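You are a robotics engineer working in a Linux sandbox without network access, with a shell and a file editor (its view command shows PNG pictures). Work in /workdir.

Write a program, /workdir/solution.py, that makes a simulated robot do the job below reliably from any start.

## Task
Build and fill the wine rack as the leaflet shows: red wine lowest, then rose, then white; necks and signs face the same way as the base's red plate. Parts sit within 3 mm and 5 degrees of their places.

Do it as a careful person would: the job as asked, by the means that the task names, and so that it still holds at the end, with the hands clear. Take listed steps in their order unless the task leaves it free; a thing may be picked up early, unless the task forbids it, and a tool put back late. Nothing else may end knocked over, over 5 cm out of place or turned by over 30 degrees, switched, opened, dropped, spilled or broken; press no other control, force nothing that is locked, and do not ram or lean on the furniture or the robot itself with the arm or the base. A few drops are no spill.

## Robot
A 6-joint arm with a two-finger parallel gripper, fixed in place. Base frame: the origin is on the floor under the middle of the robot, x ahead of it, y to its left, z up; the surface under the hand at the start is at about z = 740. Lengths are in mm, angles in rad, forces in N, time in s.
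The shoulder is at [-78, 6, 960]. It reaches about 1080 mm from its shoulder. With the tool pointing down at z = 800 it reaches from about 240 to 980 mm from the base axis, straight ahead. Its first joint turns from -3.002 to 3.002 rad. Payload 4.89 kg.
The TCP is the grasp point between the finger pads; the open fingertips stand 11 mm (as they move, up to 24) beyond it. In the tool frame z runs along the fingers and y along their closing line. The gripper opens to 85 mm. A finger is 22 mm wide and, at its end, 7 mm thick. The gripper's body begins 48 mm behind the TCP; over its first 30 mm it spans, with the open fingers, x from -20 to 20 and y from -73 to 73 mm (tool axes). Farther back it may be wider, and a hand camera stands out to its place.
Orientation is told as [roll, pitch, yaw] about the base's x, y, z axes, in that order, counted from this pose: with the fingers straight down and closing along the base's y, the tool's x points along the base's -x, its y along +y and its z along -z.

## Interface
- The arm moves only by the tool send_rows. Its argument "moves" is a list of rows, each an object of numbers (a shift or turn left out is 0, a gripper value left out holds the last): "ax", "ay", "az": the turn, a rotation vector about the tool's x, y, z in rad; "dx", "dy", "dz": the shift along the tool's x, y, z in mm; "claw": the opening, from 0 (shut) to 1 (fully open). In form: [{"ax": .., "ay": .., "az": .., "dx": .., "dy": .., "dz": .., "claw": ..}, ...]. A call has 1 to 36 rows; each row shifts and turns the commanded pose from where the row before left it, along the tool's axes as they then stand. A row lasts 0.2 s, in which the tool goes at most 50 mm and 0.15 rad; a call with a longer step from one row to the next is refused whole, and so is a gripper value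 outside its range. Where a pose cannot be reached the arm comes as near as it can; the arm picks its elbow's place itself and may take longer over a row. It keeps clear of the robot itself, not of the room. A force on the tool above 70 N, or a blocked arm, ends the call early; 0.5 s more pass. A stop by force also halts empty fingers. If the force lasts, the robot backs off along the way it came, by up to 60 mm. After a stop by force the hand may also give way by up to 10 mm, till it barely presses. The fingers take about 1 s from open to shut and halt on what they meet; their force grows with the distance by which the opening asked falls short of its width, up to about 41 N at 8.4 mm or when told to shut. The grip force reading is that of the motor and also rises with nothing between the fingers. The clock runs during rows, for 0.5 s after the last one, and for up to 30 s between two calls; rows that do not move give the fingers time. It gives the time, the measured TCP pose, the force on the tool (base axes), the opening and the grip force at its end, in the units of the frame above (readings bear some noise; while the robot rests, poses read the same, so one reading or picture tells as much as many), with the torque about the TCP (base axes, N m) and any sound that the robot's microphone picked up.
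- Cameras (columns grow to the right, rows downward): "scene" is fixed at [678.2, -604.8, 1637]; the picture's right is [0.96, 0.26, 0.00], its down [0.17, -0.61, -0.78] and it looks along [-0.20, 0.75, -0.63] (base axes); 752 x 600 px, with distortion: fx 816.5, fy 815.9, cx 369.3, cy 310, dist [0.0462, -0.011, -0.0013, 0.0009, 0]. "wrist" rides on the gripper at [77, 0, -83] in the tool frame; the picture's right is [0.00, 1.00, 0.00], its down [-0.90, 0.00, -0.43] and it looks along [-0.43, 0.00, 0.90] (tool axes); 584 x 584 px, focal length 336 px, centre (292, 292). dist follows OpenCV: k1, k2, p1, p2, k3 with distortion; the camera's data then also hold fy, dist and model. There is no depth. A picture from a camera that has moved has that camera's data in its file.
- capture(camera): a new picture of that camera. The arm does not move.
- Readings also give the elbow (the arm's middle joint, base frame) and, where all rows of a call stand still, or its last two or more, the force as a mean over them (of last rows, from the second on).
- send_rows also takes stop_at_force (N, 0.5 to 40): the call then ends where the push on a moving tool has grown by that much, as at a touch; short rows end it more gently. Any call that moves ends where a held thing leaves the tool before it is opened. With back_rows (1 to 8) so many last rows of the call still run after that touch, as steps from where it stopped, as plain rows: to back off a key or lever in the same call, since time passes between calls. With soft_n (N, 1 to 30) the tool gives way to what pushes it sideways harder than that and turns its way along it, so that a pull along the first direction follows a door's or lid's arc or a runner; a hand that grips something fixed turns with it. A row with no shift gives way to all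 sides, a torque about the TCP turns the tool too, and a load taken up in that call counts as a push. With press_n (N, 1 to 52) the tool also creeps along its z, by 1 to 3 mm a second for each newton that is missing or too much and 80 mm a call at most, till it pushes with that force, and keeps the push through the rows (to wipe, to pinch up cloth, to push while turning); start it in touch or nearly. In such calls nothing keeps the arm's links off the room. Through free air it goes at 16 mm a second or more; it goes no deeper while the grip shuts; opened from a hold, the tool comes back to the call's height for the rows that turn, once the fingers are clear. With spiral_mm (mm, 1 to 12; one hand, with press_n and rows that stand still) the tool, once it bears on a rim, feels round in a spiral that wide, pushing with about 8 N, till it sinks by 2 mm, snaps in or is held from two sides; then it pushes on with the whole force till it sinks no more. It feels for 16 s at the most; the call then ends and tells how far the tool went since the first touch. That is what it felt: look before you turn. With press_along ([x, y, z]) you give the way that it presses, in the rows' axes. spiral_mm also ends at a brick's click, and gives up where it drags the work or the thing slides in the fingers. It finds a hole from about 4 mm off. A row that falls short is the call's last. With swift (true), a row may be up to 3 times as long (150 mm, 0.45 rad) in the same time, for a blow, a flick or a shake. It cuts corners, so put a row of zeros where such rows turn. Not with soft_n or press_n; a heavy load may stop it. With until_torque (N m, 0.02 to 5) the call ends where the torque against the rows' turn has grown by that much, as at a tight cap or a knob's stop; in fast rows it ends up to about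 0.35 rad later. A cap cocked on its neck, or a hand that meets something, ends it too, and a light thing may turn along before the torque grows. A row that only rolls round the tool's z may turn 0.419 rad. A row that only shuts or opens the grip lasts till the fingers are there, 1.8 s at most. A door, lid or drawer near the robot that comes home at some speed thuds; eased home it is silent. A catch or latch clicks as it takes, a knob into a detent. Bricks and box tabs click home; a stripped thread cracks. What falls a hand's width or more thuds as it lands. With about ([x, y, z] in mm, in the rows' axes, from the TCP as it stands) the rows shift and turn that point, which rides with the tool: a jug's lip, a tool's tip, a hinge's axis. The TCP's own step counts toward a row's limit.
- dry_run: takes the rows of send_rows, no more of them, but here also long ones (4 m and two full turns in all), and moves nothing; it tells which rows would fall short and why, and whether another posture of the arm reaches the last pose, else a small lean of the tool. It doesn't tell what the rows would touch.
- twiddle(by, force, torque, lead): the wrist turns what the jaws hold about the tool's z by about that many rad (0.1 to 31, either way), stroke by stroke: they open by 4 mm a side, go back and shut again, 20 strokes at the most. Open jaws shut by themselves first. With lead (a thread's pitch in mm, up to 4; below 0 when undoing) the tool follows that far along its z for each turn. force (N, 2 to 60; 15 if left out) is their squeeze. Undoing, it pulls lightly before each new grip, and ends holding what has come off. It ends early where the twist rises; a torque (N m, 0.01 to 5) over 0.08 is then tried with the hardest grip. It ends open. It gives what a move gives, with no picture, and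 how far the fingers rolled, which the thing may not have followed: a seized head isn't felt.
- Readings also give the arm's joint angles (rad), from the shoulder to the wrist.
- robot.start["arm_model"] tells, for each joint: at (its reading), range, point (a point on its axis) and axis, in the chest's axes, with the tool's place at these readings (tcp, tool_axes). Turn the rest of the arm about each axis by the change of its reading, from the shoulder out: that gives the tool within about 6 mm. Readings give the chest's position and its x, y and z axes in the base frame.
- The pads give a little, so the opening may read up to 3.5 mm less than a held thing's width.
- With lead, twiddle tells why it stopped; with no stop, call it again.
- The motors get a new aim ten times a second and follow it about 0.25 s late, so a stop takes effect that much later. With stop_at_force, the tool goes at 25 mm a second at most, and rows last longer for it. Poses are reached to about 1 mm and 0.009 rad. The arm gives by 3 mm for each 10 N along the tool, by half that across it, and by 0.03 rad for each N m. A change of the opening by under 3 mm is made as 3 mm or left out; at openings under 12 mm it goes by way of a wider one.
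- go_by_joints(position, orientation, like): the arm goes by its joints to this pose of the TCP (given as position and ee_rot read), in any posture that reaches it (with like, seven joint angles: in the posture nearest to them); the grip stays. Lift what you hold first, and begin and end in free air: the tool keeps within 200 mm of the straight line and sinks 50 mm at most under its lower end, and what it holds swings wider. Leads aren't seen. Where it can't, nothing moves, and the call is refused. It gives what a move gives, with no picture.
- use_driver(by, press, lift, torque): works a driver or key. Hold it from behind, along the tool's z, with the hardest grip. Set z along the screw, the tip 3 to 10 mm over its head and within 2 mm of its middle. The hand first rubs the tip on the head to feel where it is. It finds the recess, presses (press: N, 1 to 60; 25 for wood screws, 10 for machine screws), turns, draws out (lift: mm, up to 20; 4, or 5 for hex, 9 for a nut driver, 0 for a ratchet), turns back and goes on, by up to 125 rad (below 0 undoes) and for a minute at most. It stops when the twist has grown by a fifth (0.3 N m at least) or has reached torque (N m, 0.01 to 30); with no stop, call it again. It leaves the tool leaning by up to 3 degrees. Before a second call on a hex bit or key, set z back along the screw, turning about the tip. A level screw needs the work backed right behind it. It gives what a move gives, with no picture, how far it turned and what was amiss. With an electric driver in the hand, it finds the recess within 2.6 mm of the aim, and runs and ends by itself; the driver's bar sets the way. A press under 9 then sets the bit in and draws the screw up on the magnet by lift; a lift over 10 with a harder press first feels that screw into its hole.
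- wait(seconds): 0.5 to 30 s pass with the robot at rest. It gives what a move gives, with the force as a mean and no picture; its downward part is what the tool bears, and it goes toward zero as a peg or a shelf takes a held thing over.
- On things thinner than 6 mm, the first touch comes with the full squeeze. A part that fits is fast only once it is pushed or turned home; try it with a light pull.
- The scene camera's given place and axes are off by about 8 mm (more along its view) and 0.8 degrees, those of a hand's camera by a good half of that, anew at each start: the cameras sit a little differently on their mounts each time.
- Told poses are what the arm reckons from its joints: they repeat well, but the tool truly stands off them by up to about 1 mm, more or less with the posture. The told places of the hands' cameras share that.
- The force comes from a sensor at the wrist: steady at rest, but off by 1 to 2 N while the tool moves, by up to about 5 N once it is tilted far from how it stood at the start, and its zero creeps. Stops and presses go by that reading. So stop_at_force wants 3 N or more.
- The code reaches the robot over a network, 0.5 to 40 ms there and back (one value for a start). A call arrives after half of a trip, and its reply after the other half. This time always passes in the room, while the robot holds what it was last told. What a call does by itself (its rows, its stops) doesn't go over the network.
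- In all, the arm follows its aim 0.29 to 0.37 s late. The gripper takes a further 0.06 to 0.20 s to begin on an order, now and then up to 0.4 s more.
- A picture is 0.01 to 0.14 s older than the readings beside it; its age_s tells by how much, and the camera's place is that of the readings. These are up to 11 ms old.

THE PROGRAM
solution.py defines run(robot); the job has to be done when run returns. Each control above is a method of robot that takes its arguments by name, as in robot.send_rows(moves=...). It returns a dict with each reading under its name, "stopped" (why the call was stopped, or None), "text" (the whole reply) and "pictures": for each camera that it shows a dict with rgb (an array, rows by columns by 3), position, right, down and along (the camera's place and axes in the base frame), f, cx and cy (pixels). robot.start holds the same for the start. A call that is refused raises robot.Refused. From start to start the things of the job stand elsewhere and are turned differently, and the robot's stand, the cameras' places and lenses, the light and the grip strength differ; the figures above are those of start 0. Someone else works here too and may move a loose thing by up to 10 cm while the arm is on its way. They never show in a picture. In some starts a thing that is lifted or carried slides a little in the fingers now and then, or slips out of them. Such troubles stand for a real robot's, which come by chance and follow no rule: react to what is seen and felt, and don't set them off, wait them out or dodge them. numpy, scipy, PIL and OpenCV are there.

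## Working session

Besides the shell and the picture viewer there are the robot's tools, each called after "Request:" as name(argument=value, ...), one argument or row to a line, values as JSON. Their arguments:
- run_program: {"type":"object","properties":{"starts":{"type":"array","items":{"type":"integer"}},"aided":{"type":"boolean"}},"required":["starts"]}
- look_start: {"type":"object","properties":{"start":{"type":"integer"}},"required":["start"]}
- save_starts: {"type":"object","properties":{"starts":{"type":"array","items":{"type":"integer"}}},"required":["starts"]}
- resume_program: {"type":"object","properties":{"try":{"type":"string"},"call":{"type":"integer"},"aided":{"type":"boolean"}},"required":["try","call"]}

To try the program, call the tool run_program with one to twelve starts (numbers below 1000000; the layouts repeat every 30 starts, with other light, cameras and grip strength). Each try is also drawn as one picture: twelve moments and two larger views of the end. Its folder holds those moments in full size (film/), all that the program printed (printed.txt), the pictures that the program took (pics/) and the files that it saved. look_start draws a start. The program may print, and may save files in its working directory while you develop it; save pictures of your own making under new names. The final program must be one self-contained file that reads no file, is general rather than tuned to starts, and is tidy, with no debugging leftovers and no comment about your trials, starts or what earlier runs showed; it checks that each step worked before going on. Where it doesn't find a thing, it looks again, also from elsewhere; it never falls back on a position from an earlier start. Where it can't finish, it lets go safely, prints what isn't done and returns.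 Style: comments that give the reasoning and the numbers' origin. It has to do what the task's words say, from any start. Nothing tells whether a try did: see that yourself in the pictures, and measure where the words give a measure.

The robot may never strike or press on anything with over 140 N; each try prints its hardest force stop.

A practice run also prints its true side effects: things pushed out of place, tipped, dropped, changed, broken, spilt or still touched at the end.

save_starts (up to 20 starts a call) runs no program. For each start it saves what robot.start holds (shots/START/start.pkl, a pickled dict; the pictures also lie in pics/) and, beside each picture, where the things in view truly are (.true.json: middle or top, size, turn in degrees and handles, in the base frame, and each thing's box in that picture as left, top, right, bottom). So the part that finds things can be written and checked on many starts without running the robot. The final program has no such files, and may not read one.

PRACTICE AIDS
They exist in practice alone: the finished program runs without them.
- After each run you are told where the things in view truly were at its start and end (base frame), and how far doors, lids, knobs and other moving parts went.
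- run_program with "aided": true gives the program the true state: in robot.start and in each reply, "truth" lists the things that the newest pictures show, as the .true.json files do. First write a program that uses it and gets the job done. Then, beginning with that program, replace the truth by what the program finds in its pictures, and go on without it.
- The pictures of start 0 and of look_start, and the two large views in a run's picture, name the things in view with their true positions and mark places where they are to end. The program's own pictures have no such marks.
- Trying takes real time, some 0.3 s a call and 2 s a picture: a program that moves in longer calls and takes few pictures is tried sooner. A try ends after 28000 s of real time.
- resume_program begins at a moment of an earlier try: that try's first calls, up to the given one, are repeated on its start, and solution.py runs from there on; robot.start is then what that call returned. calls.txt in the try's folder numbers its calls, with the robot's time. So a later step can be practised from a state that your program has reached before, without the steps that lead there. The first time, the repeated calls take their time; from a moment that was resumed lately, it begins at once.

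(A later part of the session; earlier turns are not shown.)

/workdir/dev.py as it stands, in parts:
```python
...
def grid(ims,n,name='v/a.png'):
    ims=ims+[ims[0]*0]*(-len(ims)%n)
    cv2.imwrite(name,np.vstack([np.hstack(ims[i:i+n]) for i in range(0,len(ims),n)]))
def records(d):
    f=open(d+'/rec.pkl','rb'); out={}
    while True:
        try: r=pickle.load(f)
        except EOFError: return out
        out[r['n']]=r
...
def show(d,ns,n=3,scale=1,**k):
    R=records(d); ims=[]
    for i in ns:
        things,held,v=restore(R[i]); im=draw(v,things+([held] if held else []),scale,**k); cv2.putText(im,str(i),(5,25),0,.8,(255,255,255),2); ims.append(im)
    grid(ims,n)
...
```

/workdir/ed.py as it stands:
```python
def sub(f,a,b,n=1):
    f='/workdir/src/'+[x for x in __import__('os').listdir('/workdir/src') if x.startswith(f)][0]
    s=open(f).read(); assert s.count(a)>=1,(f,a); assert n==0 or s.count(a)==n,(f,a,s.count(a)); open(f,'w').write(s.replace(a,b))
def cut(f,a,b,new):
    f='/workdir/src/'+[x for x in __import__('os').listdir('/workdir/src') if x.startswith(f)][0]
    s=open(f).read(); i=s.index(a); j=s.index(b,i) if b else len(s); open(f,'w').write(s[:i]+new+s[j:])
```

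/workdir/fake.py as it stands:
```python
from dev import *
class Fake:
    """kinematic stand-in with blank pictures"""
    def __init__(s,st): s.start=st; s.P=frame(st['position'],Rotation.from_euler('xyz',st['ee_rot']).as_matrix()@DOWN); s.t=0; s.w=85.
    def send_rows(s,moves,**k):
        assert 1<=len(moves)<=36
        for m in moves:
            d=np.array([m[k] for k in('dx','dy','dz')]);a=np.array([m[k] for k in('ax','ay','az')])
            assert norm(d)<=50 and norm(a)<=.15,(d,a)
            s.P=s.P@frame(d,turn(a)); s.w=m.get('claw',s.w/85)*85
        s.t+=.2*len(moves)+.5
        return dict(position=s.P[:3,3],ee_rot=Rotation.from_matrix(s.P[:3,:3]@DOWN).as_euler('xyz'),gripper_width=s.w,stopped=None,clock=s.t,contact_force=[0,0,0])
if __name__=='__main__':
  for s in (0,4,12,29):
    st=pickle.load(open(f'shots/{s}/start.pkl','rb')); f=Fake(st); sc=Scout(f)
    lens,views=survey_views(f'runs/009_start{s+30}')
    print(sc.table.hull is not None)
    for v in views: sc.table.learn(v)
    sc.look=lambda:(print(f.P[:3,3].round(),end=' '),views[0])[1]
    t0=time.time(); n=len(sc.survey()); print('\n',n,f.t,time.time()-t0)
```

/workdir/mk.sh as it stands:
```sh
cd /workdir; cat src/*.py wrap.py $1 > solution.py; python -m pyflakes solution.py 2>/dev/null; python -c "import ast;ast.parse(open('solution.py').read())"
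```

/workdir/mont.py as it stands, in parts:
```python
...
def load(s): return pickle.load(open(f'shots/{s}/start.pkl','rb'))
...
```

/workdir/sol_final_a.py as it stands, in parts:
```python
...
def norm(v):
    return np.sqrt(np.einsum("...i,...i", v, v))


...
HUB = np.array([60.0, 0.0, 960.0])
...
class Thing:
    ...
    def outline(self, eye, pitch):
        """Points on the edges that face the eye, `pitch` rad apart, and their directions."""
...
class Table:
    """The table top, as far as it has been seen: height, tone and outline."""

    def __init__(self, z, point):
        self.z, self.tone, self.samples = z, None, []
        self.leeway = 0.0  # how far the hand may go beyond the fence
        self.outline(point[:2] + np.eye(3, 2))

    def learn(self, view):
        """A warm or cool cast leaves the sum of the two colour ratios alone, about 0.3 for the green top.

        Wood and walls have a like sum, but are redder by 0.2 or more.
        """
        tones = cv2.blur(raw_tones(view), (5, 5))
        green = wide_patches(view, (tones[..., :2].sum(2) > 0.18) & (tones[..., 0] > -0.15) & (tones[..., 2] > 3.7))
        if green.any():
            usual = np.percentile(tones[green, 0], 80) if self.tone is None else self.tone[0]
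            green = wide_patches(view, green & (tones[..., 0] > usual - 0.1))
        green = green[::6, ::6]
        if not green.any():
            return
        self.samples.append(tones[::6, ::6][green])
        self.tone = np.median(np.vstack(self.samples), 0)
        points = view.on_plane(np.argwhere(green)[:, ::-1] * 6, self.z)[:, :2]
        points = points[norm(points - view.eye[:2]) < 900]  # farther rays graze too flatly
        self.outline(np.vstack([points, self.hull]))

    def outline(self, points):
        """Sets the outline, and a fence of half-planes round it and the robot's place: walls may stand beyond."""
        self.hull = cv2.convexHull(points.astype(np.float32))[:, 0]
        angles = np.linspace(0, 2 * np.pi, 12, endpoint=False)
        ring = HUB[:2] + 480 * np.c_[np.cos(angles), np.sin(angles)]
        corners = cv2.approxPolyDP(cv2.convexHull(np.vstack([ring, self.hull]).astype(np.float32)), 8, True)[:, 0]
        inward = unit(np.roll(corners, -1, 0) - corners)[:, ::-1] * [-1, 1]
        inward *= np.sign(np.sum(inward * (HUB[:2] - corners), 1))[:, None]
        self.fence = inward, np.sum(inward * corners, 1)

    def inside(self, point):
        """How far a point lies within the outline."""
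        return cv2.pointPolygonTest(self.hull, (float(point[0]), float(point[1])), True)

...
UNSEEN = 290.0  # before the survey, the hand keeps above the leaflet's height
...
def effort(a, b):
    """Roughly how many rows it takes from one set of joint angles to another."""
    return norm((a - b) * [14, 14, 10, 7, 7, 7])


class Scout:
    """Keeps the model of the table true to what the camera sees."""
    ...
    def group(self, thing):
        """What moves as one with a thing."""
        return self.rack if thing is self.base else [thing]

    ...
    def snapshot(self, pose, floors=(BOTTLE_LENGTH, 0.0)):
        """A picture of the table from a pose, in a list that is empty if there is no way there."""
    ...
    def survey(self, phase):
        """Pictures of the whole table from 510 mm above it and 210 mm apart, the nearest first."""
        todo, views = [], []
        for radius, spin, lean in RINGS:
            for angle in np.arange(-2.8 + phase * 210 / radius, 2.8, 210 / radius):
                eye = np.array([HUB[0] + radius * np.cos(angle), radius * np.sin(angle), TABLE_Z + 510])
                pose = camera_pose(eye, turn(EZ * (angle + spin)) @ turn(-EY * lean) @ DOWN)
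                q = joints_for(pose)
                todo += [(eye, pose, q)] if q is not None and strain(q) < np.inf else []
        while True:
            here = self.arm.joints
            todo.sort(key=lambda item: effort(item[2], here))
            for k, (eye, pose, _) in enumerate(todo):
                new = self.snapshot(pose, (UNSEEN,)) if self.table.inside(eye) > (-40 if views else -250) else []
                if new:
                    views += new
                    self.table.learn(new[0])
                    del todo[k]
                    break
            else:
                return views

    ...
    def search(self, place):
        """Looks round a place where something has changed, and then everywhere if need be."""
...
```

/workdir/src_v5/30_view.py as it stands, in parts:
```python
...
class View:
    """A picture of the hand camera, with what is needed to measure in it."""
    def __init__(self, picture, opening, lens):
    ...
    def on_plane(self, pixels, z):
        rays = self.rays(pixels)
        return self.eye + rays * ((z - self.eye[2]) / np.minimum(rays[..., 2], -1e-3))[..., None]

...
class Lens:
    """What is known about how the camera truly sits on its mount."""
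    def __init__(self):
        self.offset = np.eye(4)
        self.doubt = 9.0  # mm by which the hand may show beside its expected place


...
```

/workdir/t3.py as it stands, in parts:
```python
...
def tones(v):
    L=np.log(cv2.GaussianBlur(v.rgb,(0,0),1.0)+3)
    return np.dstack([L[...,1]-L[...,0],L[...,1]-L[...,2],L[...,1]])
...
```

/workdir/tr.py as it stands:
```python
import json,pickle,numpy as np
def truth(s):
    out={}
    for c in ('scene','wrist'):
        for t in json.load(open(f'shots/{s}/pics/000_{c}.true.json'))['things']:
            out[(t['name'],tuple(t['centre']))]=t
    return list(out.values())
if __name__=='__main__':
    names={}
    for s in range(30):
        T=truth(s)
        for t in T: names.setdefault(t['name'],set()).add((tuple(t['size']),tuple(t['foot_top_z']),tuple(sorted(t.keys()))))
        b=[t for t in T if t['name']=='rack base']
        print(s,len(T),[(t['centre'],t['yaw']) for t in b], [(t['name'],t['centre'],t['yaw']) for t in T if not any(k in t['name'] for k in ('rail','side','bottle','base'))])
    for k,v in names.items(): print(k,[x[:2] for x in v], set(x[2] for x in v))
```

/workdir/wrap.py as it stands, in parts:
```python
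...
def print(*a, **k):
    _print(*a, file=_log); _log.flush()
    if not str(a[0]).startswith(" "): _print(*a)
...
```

```bash
cd /workdir && cat > d8.py <<'EOF'
from dev import *
d='runs/029_start274'; R=records(d)
print(R[86]['state']['hull'].round().tolist(), R[86]['state']['move'][0].round(2))
for n in range(88,96): print(n, R[n].get('reading',{}).get('text','')[-260:].replace('\n',' | '))
show(d,[84,86,92,94],2,1)
EOF
python d8.py
```

```text
[[1262.0, 527.0], [1251.0, 552.0], [1245.0, 565.0], [1160.0, 657.0], [948.0, 876.0], [917.0, 906.0], [887.0, 936.0], [735.0, 1085.0], [365.0, 1427.0], [350.0, 1432.0], [218.0, 1313.0], [-69.0, 1028.0], [-158.0, 936.0], [-157.0, 913.0], [-154.0, 904.0], [-13.0, 475.0], [733.0, 14.0], [740.0, 14.0], [755.0, 14.0], [774.0, 28.0], [799.0, 49.0], [853.0, 101.0], [1195.0, 442.0], [1236.0, 487.0], [1249.0, 507.0]] [[  0.     0.87   0.5   64.68]
 [ -0.     0.5   -0.87 695.63]
 [ -1.     0.     0.   766.  ]
 [  0.     0.     0.     1.  ]]
88 698, -5.236] | chest position: [0.1, 0.2, 960.0] | chest axes: [[1.0, 0.0, 0.0], [0.0, 1.0, 0.0], [0.0, 0.0, 1.0]] | stopped in row 15: the force on the tool changed by as much as was asked; the commanded pose now lies on the row's line, as far along as the tool got
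89 _force: 0.8 | joint angles: [1.115, 0.621, 0.0, 2.068, 2.972, 1.171, 2.218] | elbow: [162.1, 224.9, 1305.9] | joints allow a turn about the tool's z of: [0.698, -5.236] | chest position: [0.1, 0.2, 960.0] | chest axes: [[1.0, 0.0, 0.0], [0.0, 1.0, 0.0], [0.0, 0.0, 1.0]]
90  | joint angles: [1.08, 0.503, 0.0, 2.11, 2.882, 1.161, 2.182] | elbow: [150.0, 183.8, 1333.1] | joints allow a turn about the tool's z of: [0.873, -5.236] | chest position: [0.1, 0.2, 960.0] | chest axes: [[1.0, 0.0, 0.0], [0.0, 1.0, 0.0], [0.0, 0.0, 1.0]] | heard: crash
91 asp_force: 0.0 | joint angles: [1.042, -0.08, 0.0, 2.084, 2.269, 1.344, 2.1] | elbow: [36.7, -26.1, 1384.1] | joints allow a turn about the tool's z of: [0.873, -5.061] | chest position: [0.1, 0.2, 960.0] | chest axes: [[1.0, 0.0, 0.0], [0.0, 1.0, 0.0], [0.0, 0.0, 1.0]]
92 
93 e: 0.2 | joint angles: [1.386, 0.374, 0.0, 1.201, 1.51, 1.702, 2.426] | elbow: [82.0, 153.9, 1355.8] | joints allow a turn about the tool's z of: [0.524, -5.411] | chest position: [0.1, 0.2, 960.0] | chest axes: [[1.0, 0.0001, 0.0], [-0.0001, 1.0, 0.0], [0.0, 0.0, 1.0]]
94 
95 p_force: 0.0 | joint angles: [1.339, -0.012, 0.0, 1.765, 1.981, 1.655, 1.817] | elbow: [52.0, -3.9, 1385.0] | joints allow a turn about the tool's z of: [1.222, -4.887] | chest position: [0.1, 0.2, 960.0] | chest axes: [[1.0, 0.0, 0.0], [0.0, 1.0, 0.0], [0.0, 0.0, 1.0]]
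```

View /workdir/v/a.png

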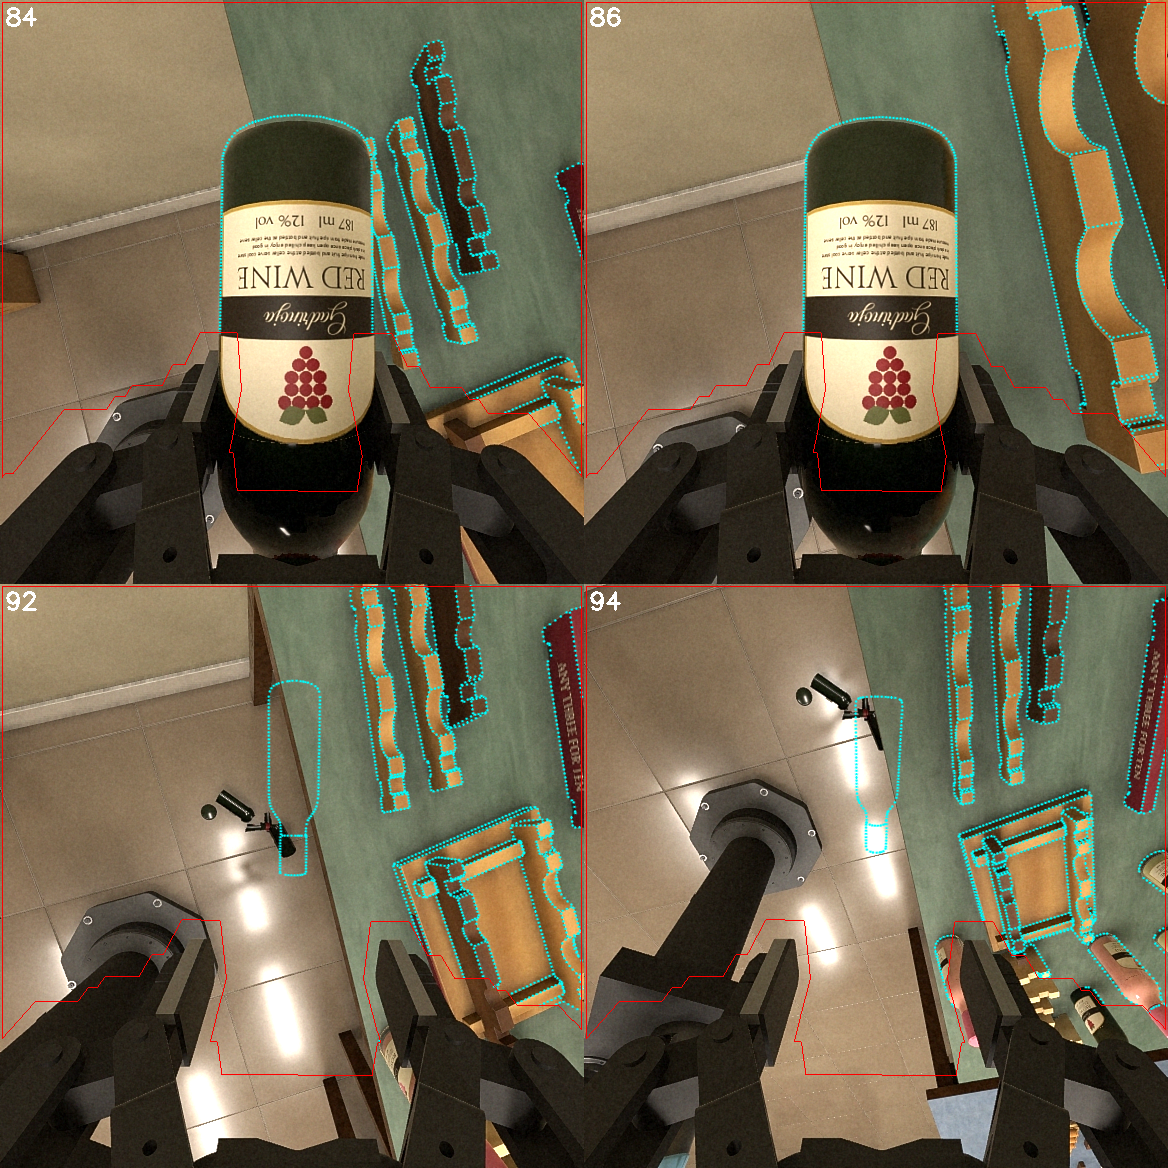

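```bash
cd /workdir && ls runs/*/rec.pkl | wc -l; ls runs/*/rec.pkl | sed 's/.*start//;s/\/.*//' | awk '{printf "%d ", $1%30}'; echo; sed -n 1,33p src/50_find.py; grep -n "table.hull\|table.inside\|\.samples\|\.fence" src/*.py | cut -c1-150
```

```text
52
0 4 11 14 17 18 2 3 5 6 7 8 9 18 18 11 17 2 5 6 9 8 6 13 10 14 5 5 0 5 10 13 14 15 17 20 23 24 25 26 0 1 2 3 4 5 6 7 8 9 10 11 
# ---------------------------------------------------------------- finding the parts

# A tone is (log G/R, log G/B, log G) less the table's, which cancels the camera's
# cast and the light's strength. Each top face's tone, and its spread, as pictured:
TONES = {
    "base": ((-0.37, 0.29, 0.25), (0.08, 0.14, 0.35)),
    "oak rail": ((-0.38, 0.30, 0.15), (0.08, 0.14, 0.35)),
    "dark rail": ((-0.41, 0.12, -0.53), (0.11, 0.16, 0.42)),
    "side board": ((-0.22, 0.12, 0.68), (0.08, 0.10, 0.28)),
    "red sign": ((-0.82, -0.20, -0.62), (0.25, 0.10, 0.45)),
    "black sign": ((-0.13, -0.11, -0.62), (0.06, 0.08, 0.45)),
    "red wine": ((-1.25, -0.19, -0.70), (0.30, 0.10, 0.45)),
    "rose wine": ((-0.64, -0.27, 0.30), (0.14, 0.08, 0.30)),
    "white wine": ((-0.23, 0.80, 0.70), (0.08, 0.28, 0.30)),
    "leaflet": ((-0.16, -0.07, 0.50), (0.06, 0.07, 0.35)),
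}
# A cap's glossy top can look paler than it is, so the wine is told by the bottle's shoulder.
SHOULDERS = {"red wine": (-0.02, 0.16, -0.73), "rose wine": (-0.39, 0.02, 0.13), "white wine": (-0.16, 0.17, 0.33)}
STOCK = {"base": 1, "oak rail": 3, "dark rail": 3, "side board": 6, "red sign": 1, "black sign": 1,
         "red wine": 2, "rose wine": 2, "white wine": 2, "leaflet": 1}


def raw_tones(view):
    """Each pixel's tone, before the table's is taken off."""
    log = np.log(view.smooth + 3)  # the 3 keeps the grain of black pixels in bounds
    return np.dstack([log[..., 1] - log[..., 0], log[..., 1] - log[..., 2], log[..., 1]])


def wide_patches(view, mask):
    """The mask without the hand, and without patches narrower than a bar looks from the survey's height."""
    return cv2.morphologyEx(mask * view.free, cv2.MORPH_OPEN, np.ones((13, 13))) > 0


src/50_find.py:38:        self.z, self.tone, self.samples = z, None, []
src/50_find.py:55:        self.samples.append(tones[::6, ::6][green])
src/50_find.py:56:        self.tone = np.median(np.vstack(self.samples), 0)
src/50_find.py:69:        self.fence = inward, np.sum(inward * corners, 1)
src/50_find.py:221:             if score > 0.2 and thing.kind in wanted and table.inside(thing.middle) > 0]
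src/55_hunt.py:59:        on_table = np.array([table.inside(p) > 0 for p in ground.reshape(-1, 2)], np.uint8)
src/70_space.py:100:        inward, offsets = table.fence
src/70_space.py:131:        if load and self.table.inside(middle) < EDGE_GAP:
src/70_space.py:132:            inland = unit(np.array([self.table.inside(middle + 20 * way) - self.table.inside(middle - 20 * way)
src/80_look.py:92:                new = self.snapshot(pose, (UNSEEN,)) if self.table.inside(eye) > (-40 if views else -250) else []
src/80_look.py:159:            if views and self.table.samples:
src/80_look.py:160:                self.register(views, self.table.hull.min(0) - 60, self.table.hull.max(0) + 60,
src/85_plan.py:345:        low, cell = self.table.hull.min(0), 10.0
src/85_plan.py:346:        grid = np.dstack(np.meshgrid(*map(np.arange, low, self.table.hull.max(0), (cell, cell)), indexing="ij"))
src/85_plan.py:348:        inside = np.array([self.table.inside(p) for p in grid.reshape(-1, 2)]).reshape(grid.shape[:2])
src/85_plan.py:428:            if far is None or min(map(self.table.inside, base.corners() + far * way)) < 20:
src/85_plan.py:454:            return (min(map(self.table.inside, there.corners())) > 20 and all(track.to(t) > 0 for t in firm)
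```

```bash
cd /workdir && cat > e.py <<'EOF'
from ed import *
sub('50','''    def __init__(self, z, point):
        self.z, self.tone, self.samples = z, None, []
        self.leeway = 0.0  # how far the hand may go beyond the fence
        self.outline(point[:2] + np.eye(3, 2))
''','''    def __init__(self, z, hand):
        self.z, self.tone, self.samples = z, None, []
        self.leeway = 0.0  # how far the hand may go beyond the fence
        self.start = hand[:2] + np.eye(3, 2)  # near the table, but not always over it
        self.outline(self.start)
''')
sub('50','''        green = green[::6, ::6]
        if not green.any():
            return
        self.samples.append(tones[::6, ::6][green])
        self.tone = np.median(np.vstack(self.samples), 0)
        points = view.on_plane(np.argwhere(green)[:, ::-1] * 6, self.z)[:, :2]
        points = points[norm(points - view.eye[:2]) < 900]  # farther rays graze too flatly
        self.outline(np.vstack([points, self.hull]))
''','''        green = green[::6, ::6]
        points = view.on_plane(np.argwhere(green)[:, ::-1] * 6, self.z)[:, :2]
        points = points[norm(points - view.eye[:2]) < 900]  # farther rays graze too flatly
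        if len(points) > 8:
            self.outline(np.vstack([points, self.hull]) if self.samples else points)
            self.samples.append(tones[::6, ::6][green])
            self.tone = np.median(np.vstack(self.samples), 0)
''')
sub('50','''        ring = HUB[:2] + 480 * np.c_[np.cos(angles), np.sin(angles)]
        corners = cv2.approxPolyDP(cv2.convexHull(np.vstack([ring, self.hull]).astype(np.float32)), 8, True)[:, 0]
''','''        free = np.vstack([HUB[:2] + 480 * np.c_[np.cos(angles), np.sin(angles)], self.start, self.hull])
        corners = cv2.approxPolyDP(cv2.convexHull(free.astype(np.float32)), 8, True)[:, 0]
''')
sub('80','''            todo.sort(key=lambda item: effort(item[2], here))
            for k, (eye, pose, _) in enumerate(todo):
                new = self.snapshot(pose, (UNSEEN,)) if self.table.inside(eye) > (-40 if views else -250) else []
''','''            todo.sort(key=lambda item: effort(item[2], here))
            beyond = 40 if views and self.table.samples else 250  # how far from the known table a picture may be
            for k, (eye, pose, _) in enumerate(todo):
                new = self.snapshot(pose, (UNSEEN,)) if self.table.inside(eye) > -beyond else []
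''')
EOF
python e.py; grep -n "def on_plane" -A8 src/30_view.py; cat > d9.py <<'EOF'
from dev import *
import os
dirs=sorted(os.path.dirname(f) for f in glob.glob('runs/*/rec.pkl')); k=int(sys.argv[1]); out={}
for d in dirs[k::2]:
    f=open(d+'/rec.pkl','rb'); vs=[]; lens=Lens(); st=None
    try:
        while True:
            r=pickle.load(f)
            if r['state'] and r['state']['things']: st=r['state']; break
            if r['name']=='capture': p=dict(r['picture']); p['rgb']=cv2.imdecode(p['rgb'],1); vs.append(View(p,r['opening'],lens))
    except EOFError: continue
    if len(vs)<3: continue
    T=Table(740.,np.array([300.,300.]))
    for v in vs: T.learn(v)
    out[d]=(st['hull'],T.hull,[(k_,P) for k_,P,b,f_ in st['things']])
pickle.dump(out,open(f'/tmp/h{k}.pkl','wb'))
EOF
export OMP_NUM_THREADS=1 OPENBLAS_NUM_THREADS=1; python d9.py 0 & python d9.py 1; wait; cat > d10.py <<'EOF'
from dev import *
out={**pickle.load(open('/tmp/h0.pkl','rb')),**pickle.load(open('/tmp/h1.pkl','rb'))}
ims=[]
for d in sorted(out,key=lambda d:int(d.split('start')[1])%30):
    old,new,T=out[d]; im=np.full((200,200,3),255,np.uint8); P=lambda p:(int(185-p[1]*.105),int(165-p[0]*.105))
    cv2.polylines(im,[np.array([P(p) for p in old])],True,(0,0,255),1); cv2.polylines(im,[np.array([P(p) for p in new])],True,(0,0,0),1)
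    for k,p in T: cv2.circle(im,P(p[:3,3]),1,(255,0,0),-1)
    s=int(d.split('start')[1]); r=cv2.minAreaRect(new)
    cv2.putText(im,f'{s}/{s%30} {max(r[1]):.0f}x{min(r[1]):.0f}',(3,12),0,.4,(0,0,0)); ims.append(im)
grid(ims,8)
EOF
python d10.py
```

```text
85:    def on_plane(self, pixels, z):
86-        rays = self.rays(pixels)
87-        return self.eye + rays * ((z - self.eye[2]) / np.minimum(rays[..., 2], -1e-3))[..., None]
88-
89-    def sample(self, image, pixels):
90-        """The image's values at these pixels; 0 outside of it."""
91-        if not pixels.size:
92-            return np.zeros(pixels.shape[:-1] + image.shape[2:], image.dtype)
93-        grid = pixels.reshape(len(pixels), -1, 2).astype(np.float32)
```

View /workdir/v/a.png

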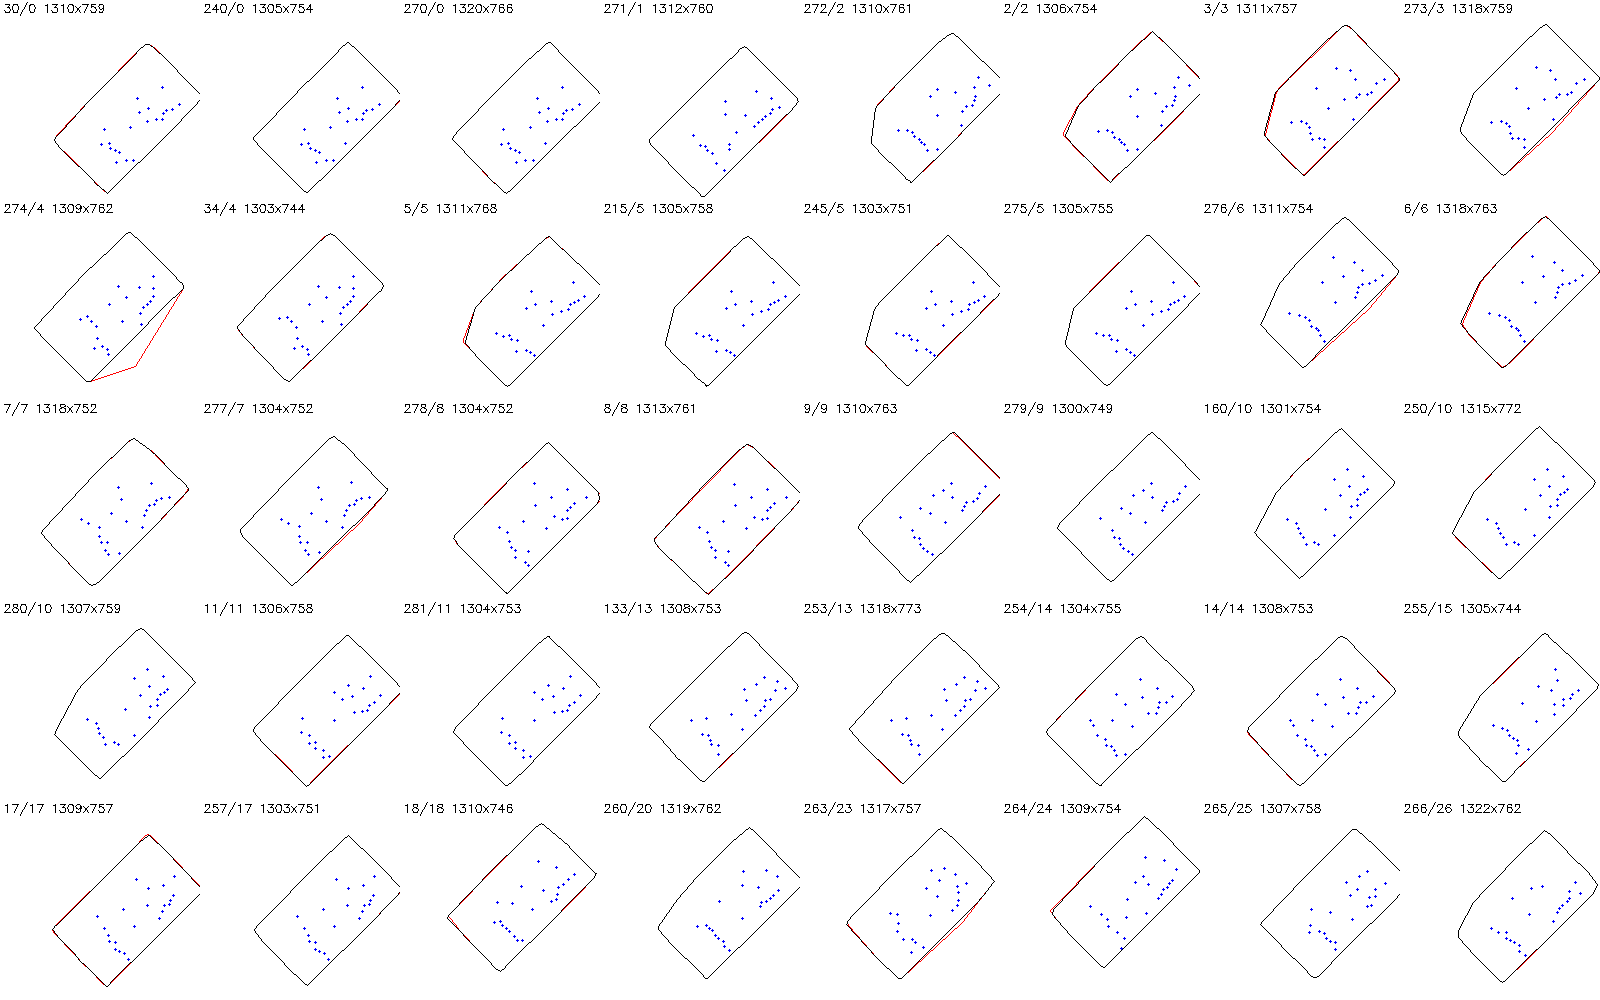

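```bash
cd /workdir; cat > d11.py <<'EOF'
from fake import *
import os
class Stop(Exception): pass
for d in sorted(glob.glob('shots/*/start.pkl'),key=lambda f:int(f.split('/')[1])):
    st=pickle.load(open(d,'rb')); f=Fake(st)
    send=f.send_rows
    def sr(moves,**k):
        r=send(moves,**k); r['text']=''; return r
    f.send_rows=sr; sc=Scout(f)
    def look(): raise Stop
    sc.look=look
    try: sc.survey(0.0); res='NONE'
    except Stop: res=round(sc.table.inside(f.P[:3,3]))
    print(d.split('/')[1],len(sc.table.samples),round(cv2.contourArea(sc.table.hull)/1e4),res,end=' | ')
EOF
export OMP_NUM_THREADS=1 OPENBLAS_NUM_THREADS=1; python d11.py; cat fin.py; python fin.py 'runs/029*'
```

```text
0 1 13 86 | 1 1 17 106 | 2 1 26 228 | 3 1 12 88 | 4 1 13 93 | 5 1 22 143 | 6 1 15 51 | 7 1 22 141 | 8 1 30 175 | 9 1 13 -96 | 10 1 10 -45 | 11 1 22 112 | 12 1 15 84 | 13 1 22 164 | 14 1 30 190 | 15 1 18 -3 | 16 1 22 190 | 17 1 19 120 | 18 1 6 -89 | 19 1 29 194 | 20 1 22 144 | 21 1 22 170 | 22 1 21 159 | 23 1 21 184 | 24 1 18 147 | 25 1 25 164 | 26 1 29 185 | 27 1 24 134 | 28 1 14 152 | 29 1 28 200 | 96 1 11 46 | 1001 1 31 233 | 1002 1 10 -114 | 1003 1 27 230 | 1004 1 22 159 | 1005 1 13 31 | 1006 1 11 -28 | 1007 1 24 183 | 1008 1 13 -94 | 1009 1 12 122 | 1010 1 19 147 | 1011 1 21 150 | 1012 1 26 195 | 1013 1 27 93 | 1014 1 3 -98 | 1015 1 20 104 | 1016 1 31 183 | 1017 1 16 138 | 1018 1 17 124 | 1019 1 18 151 | 1020 1 26 182 | 1021 1 27 104 | 1022 1 27 174 | 1023 1 8 -52 | 1024 1 18 131 | 1025 1 21 155 | 1026 1 6 -61 | 1027 1 24 104 | 1028 1 29 217 | 1029 1 27 197 | 1030 1 16 141 | 1031 1 20 88 | 1032 1 16 149 | 1033 1 28 241 | 1034 1 28 184 | 1035 1 19 180 | 1036 1 25 204 | 1037 1 20 56 | 1038 1 9 45 | 1039 1 26 168 | import sys,glob,cv2,numpy as np
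ims=[]
for d in sorted(glob.glob(sys.argv[1])):
    f=sorted(glob.glob(d+'/film/*.png'))[-1]; im=cv2.imread(f)
    p=sorted(glob.glob(d+'/pics/*wrist*.png'))
    w=cv2.imread(p[-1])
    hsv=im[:,:752]
    a=cv2.resize(im[60:480,130:630],(440,370)); b=cv2.resize(w[0:440,50:534],(407,370))
    x=np.hstack([a,b]); x=np.clip(x*1.25,0,255).astype('u1'); cv2.putText(x,d.split('start')[1],(5,25),0,.8,(255,255,255),2); ims.append(x)
ims+=[ims[0]*0]*(-len(ims)%2)
cv2.imwrite('v/a.png',np.vstack([np.hstack(ims[i:i+2]) for i in range(0,len(ims),2)]))
```

View /workdir/v/a.png

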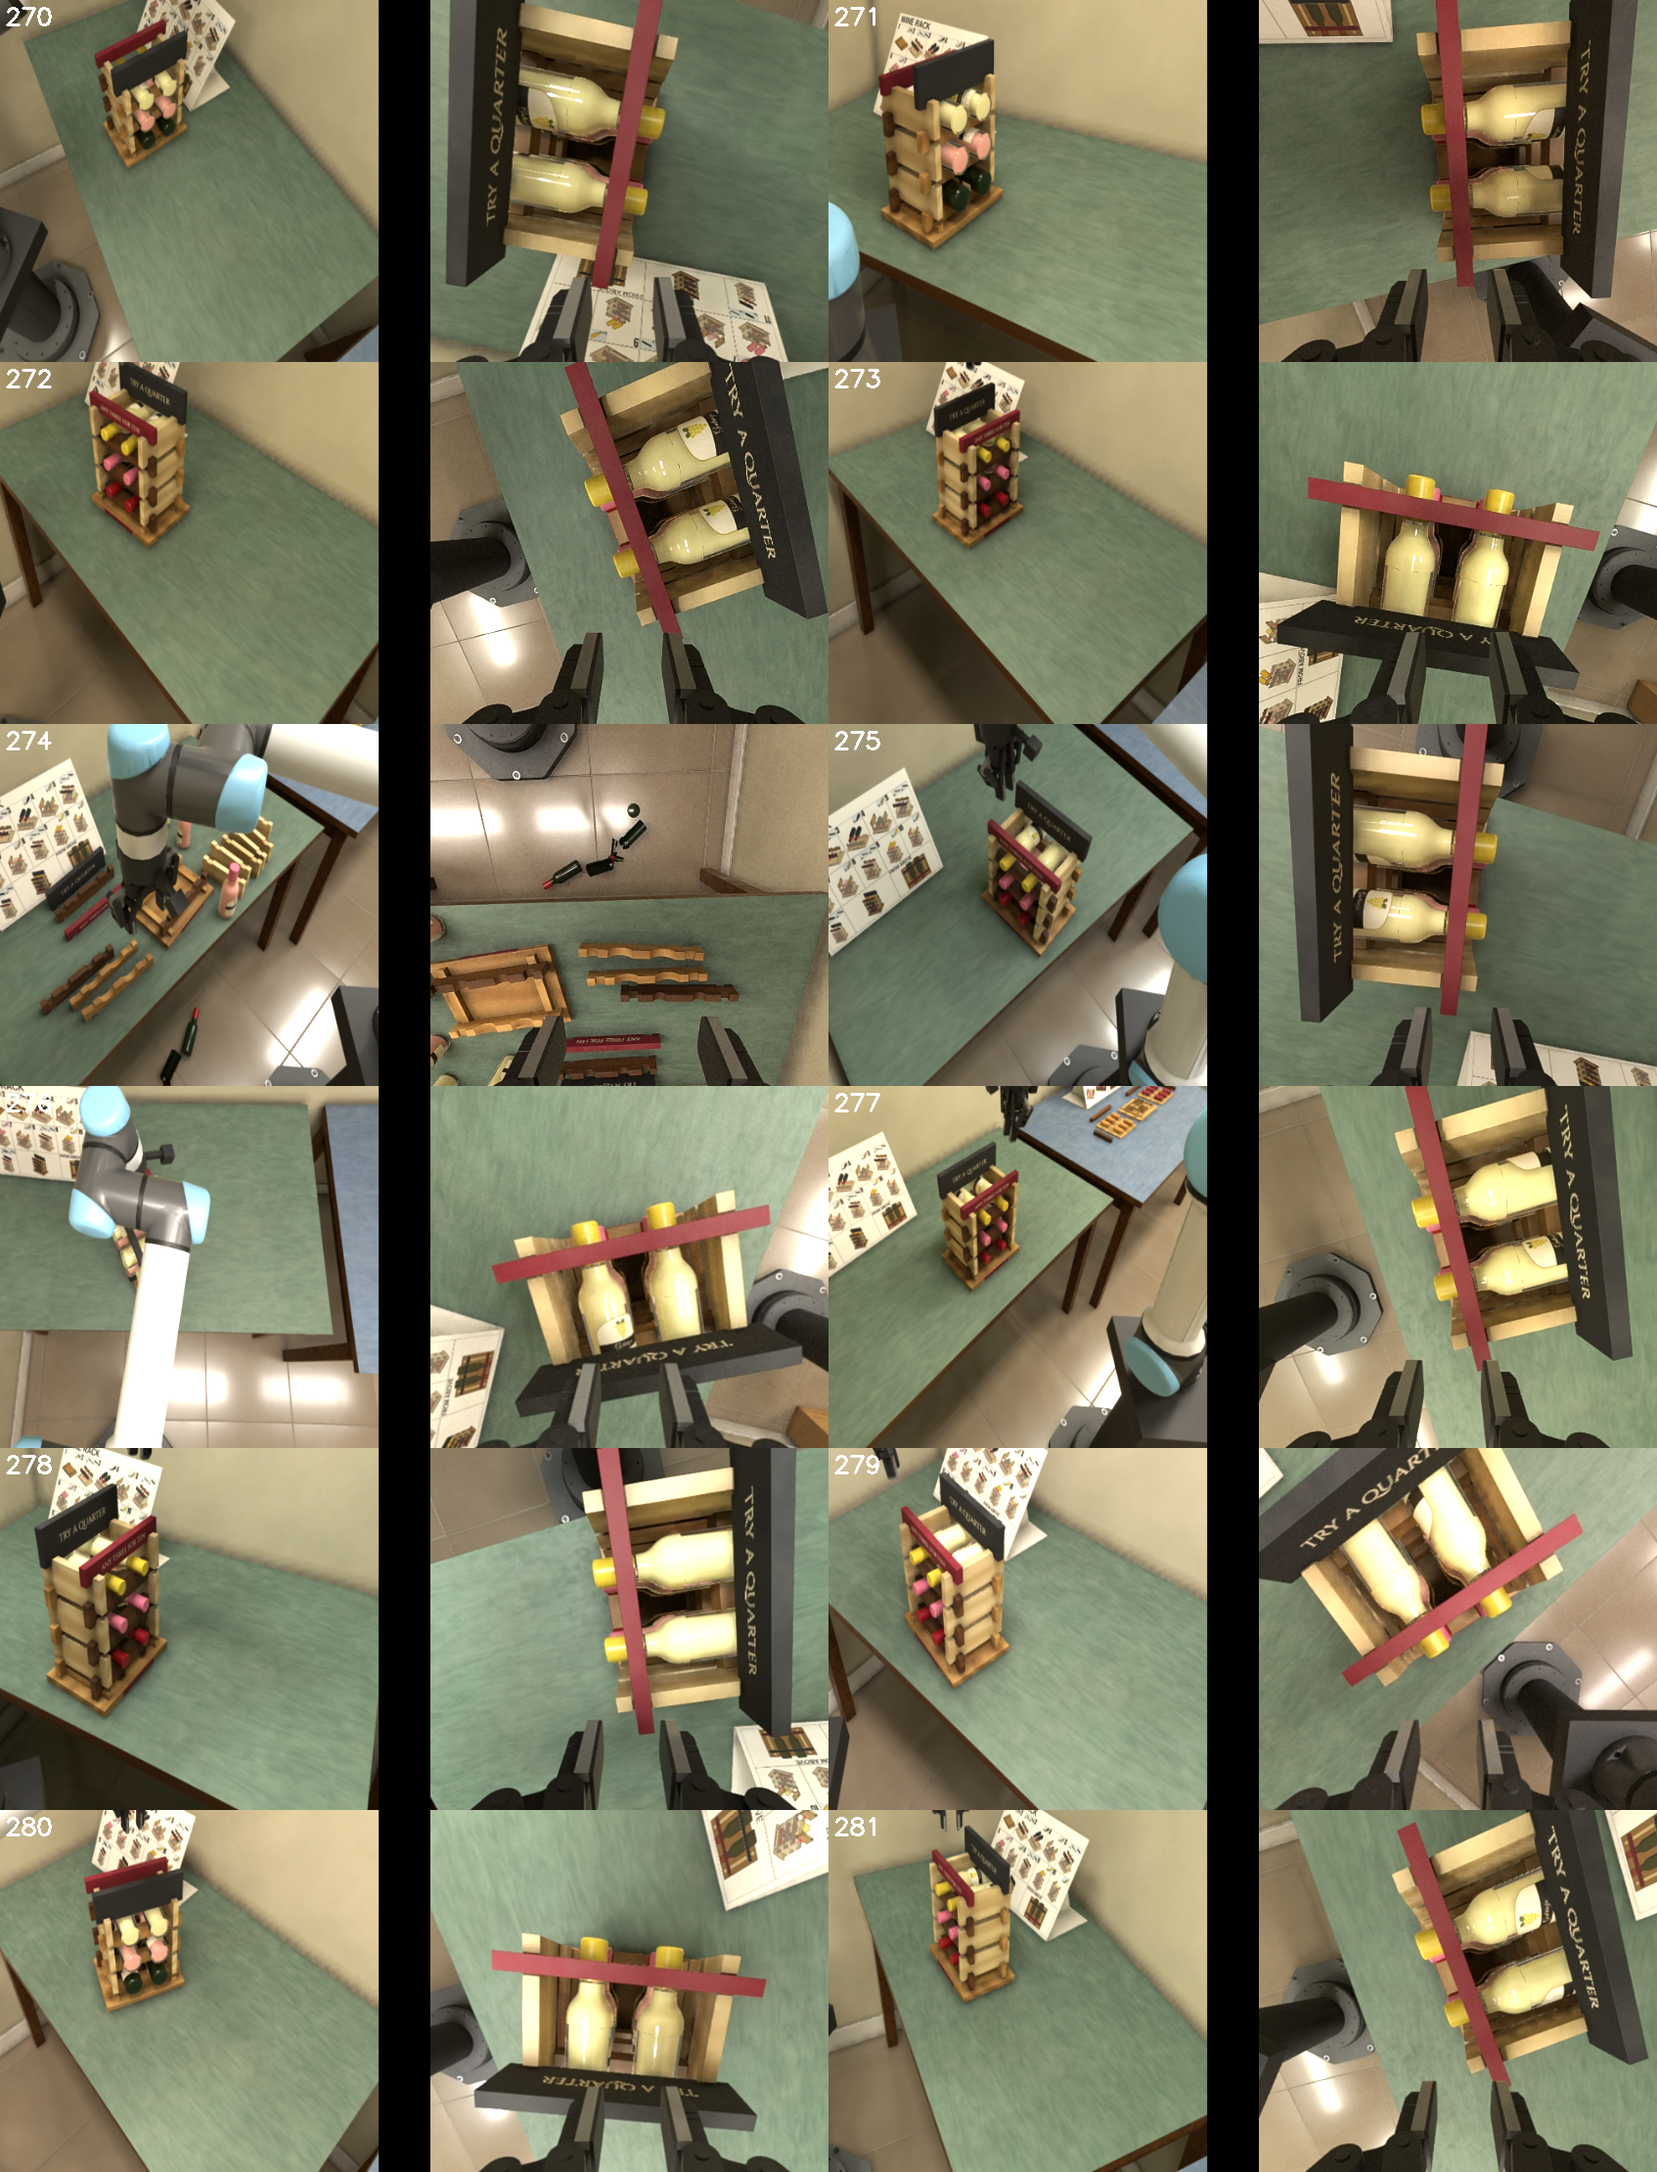

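```bash
cd /workdir && cat > e.py <<'EOF'
from ed import *
sub('80','''            todo.sort(key=lambda item: effort(item[2], here))
            beyond = 40 if views and self.table.samples else 250  # how far from the known table a picture may be
''','''            todo.sort(key=lambda item: (self.table.inside(item[0]) <= -40, effort(item[2], here)))
            beyond = 40 if len(views) > 4 else 250  # at first too little of the table may be known to go by
''')
EOF
python e.py; export OMP_NUM_THREADS=1 OPENBLAS_NUM_THREADS=1; python d11.py | tr '|' '\n' | awk '{printf "%s ", $4}'; echo; for s in 275 278 280 281; do echo == $s; grep -B14 "does not sit" runs/029_start$s/log.txt | grep -E "sits .* wine|in hand|down|off|locate .* wine" | cut -c1-150; done; python - <<'EOF'
import re,glob,numpy as np
for k in ('red','rose','white'):
    v=[]
    for f in glob.glob('/workdir/runs/02[89]*/log.txt'):
        L=open(f).read().split(' == ')
        for blk in L:
            if re.match(rf'\d+ {k} wine True',blk):
                m=re.search(rf'sits {k} wine \w+ \[(.*?)\]',blk)
                if m: v.append([float(x) for x in m.group(1).split()])
    v=np.array(v); print(k,len(v),v.mean(0).round(2),v.std(0).round(2),(np.linalg.norm(v,axis=1)>1.4).sum())
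EOF
ls runs/029_start281
```

```text
86 106 228 88 93 143 51 141 175 58 99 112 84 164 190 176 190 120 -89 194 144 170 159 184 147 164 185 134 152 200 46 233 31 230 159 31 15 183 86 122 147 150 195 93 -98 104 183 138 124 151 182 104 174 -33 131 155 -61 104 217 197 141 88 149 241 184 180 204 56 45 168  
== 275
   in hand [163.6, 166.44, 95.09, 89.68, 46.07, 59.0, 167.39] 0.99 [-0.06  0.22 -0.14] [-0.001 -0.015  0.002]
   in hand [162.2, 154.09, 97.85, 89.02, 42.18, 96.05, 154.09] 0.93 [-0.22  0.04 -0.06] [-0.001  0.015  0.002]
   off [ 0.1  -0.25 -0.1 ] 0.0164
   down [ 0.8  -1.05 -0.  ] [-1.2 -0.3 -2.4]
   locate white wine 1 [  0.82 168.  ] [1.528 0.004]
   sits white wine True [ 0.08  1.45 -0.  ] 0.004
== 278
   in hand [131.3, 119.04, 116.09, 115.81, 63.18, 51.68, 121.22] 0.95 [-0.13  0.18  0.34] [ 0.001 -0.023 -0.001]
   in hand [130.6, 124.07, 121.22, 125.97, 58.14, 52.25, 124.07] 0.96 [-0.47 -0.02  0.29] [-0.001  0.01   0.001]
   off [ 0.12 -0.28 -0.52] 0.0116
   down [ 0.98 -0.22  0.72] [-0.8  0.8 -0.7]
   locate red wine 1 [  0.77 150.  ] [1.817 0.001]
   sits red wine True [ 1.01 -1.47 -0.  ] 0.001
== 280
   in hand [114.1, 109.63, 74.29, 76.38, 72.96, 61.85, 110.3] 0.81 [-0.1  -0.09  0.45] [-0.004 -0.022  0.004]
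   in hand [105.1, 98.23, 96.33, 73.91, 31.45, 62.8, 97.28] 0.81 [ 0.21 -0.08  0.17] [-0.001 -0.007  0.001]
   off [-0.52  0.64 -0.16] 0.0017
   down [-0.48  0.46 -0.24] [ 0.2  2.9 -1.9]
   locate red wine 1 [  0.61 152.  ] [1.942 0.001]
   sits red wine True [-0.25 -1.91 -0.  ] 0.001
== 281
   in hand [115.5, 110.3, 110.68, 74.39, 80.47, 46.46, 106.5] 0.93 [-0.07 -0.07  0.65] [ 0.003 -0.012 -0.003]
   in hand [108.8, 103.36, 53.68, 73.15, 60.71, 65.46, 105.93] 0.88 [-0.13  0.12 -0.22] [-0.002 -0.005  0.003]
   off [-0.75  0.47  0.32] 0.0138
   down [-0.25 -0.17 -0.32] [ 0.7  1.1 -4.3]
   locate red wine 1 [  0.65 148.  ] [1.671 0.006]
   sits red wine True [ 0.28 -1.44 -0.  ] 0.006
   in hand [125.2, 115.43, 120.18, 117.99, 82.46, 50.07, 116.38] 0.94 [0.35 0.04 0.24] [ 0.001 -0.017 -0.001]
   in hand [122.9, 119.32, 120.27, 116.76, 80.56, 45.32, 116.76] 0.94 [ 0.22  0.   -0.5 ] [ 0.     0.003 -0.001]
   off [ 1.08 -0.62 -0.69] 0.0052
   down [-0.18 -0.48  0.59] [ 0.8  1.7 -2.2]
   locate red wine 1 [  0.63 146.  ] [2.083 0.005]
   sits red wine True [ 0.97 -1.54 -0.  ] 0.005
red 51 [ 0.06 -0.4   0.  ] [0.58 0.73 0.  ] 5
rose 48 [-0.05 -0.12  0.  ] [0.38 0.77 0.  ] 2
white 47 [-0.11 -0.33  0.  ] [0.43 0.58 0.  ] 2
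calls.txt
film
film.png
log.txt
pics
printed.txt
rec.pkl
solution.py
```

```bash
cd /workdir && sh mk.sh && python -c "import solution" && rm -rf src_v6 && cp -r src src_v6 && df -h /workdir | tail -1
```

```text
/dev/vda        252G  5.8G   76G   8% /
```

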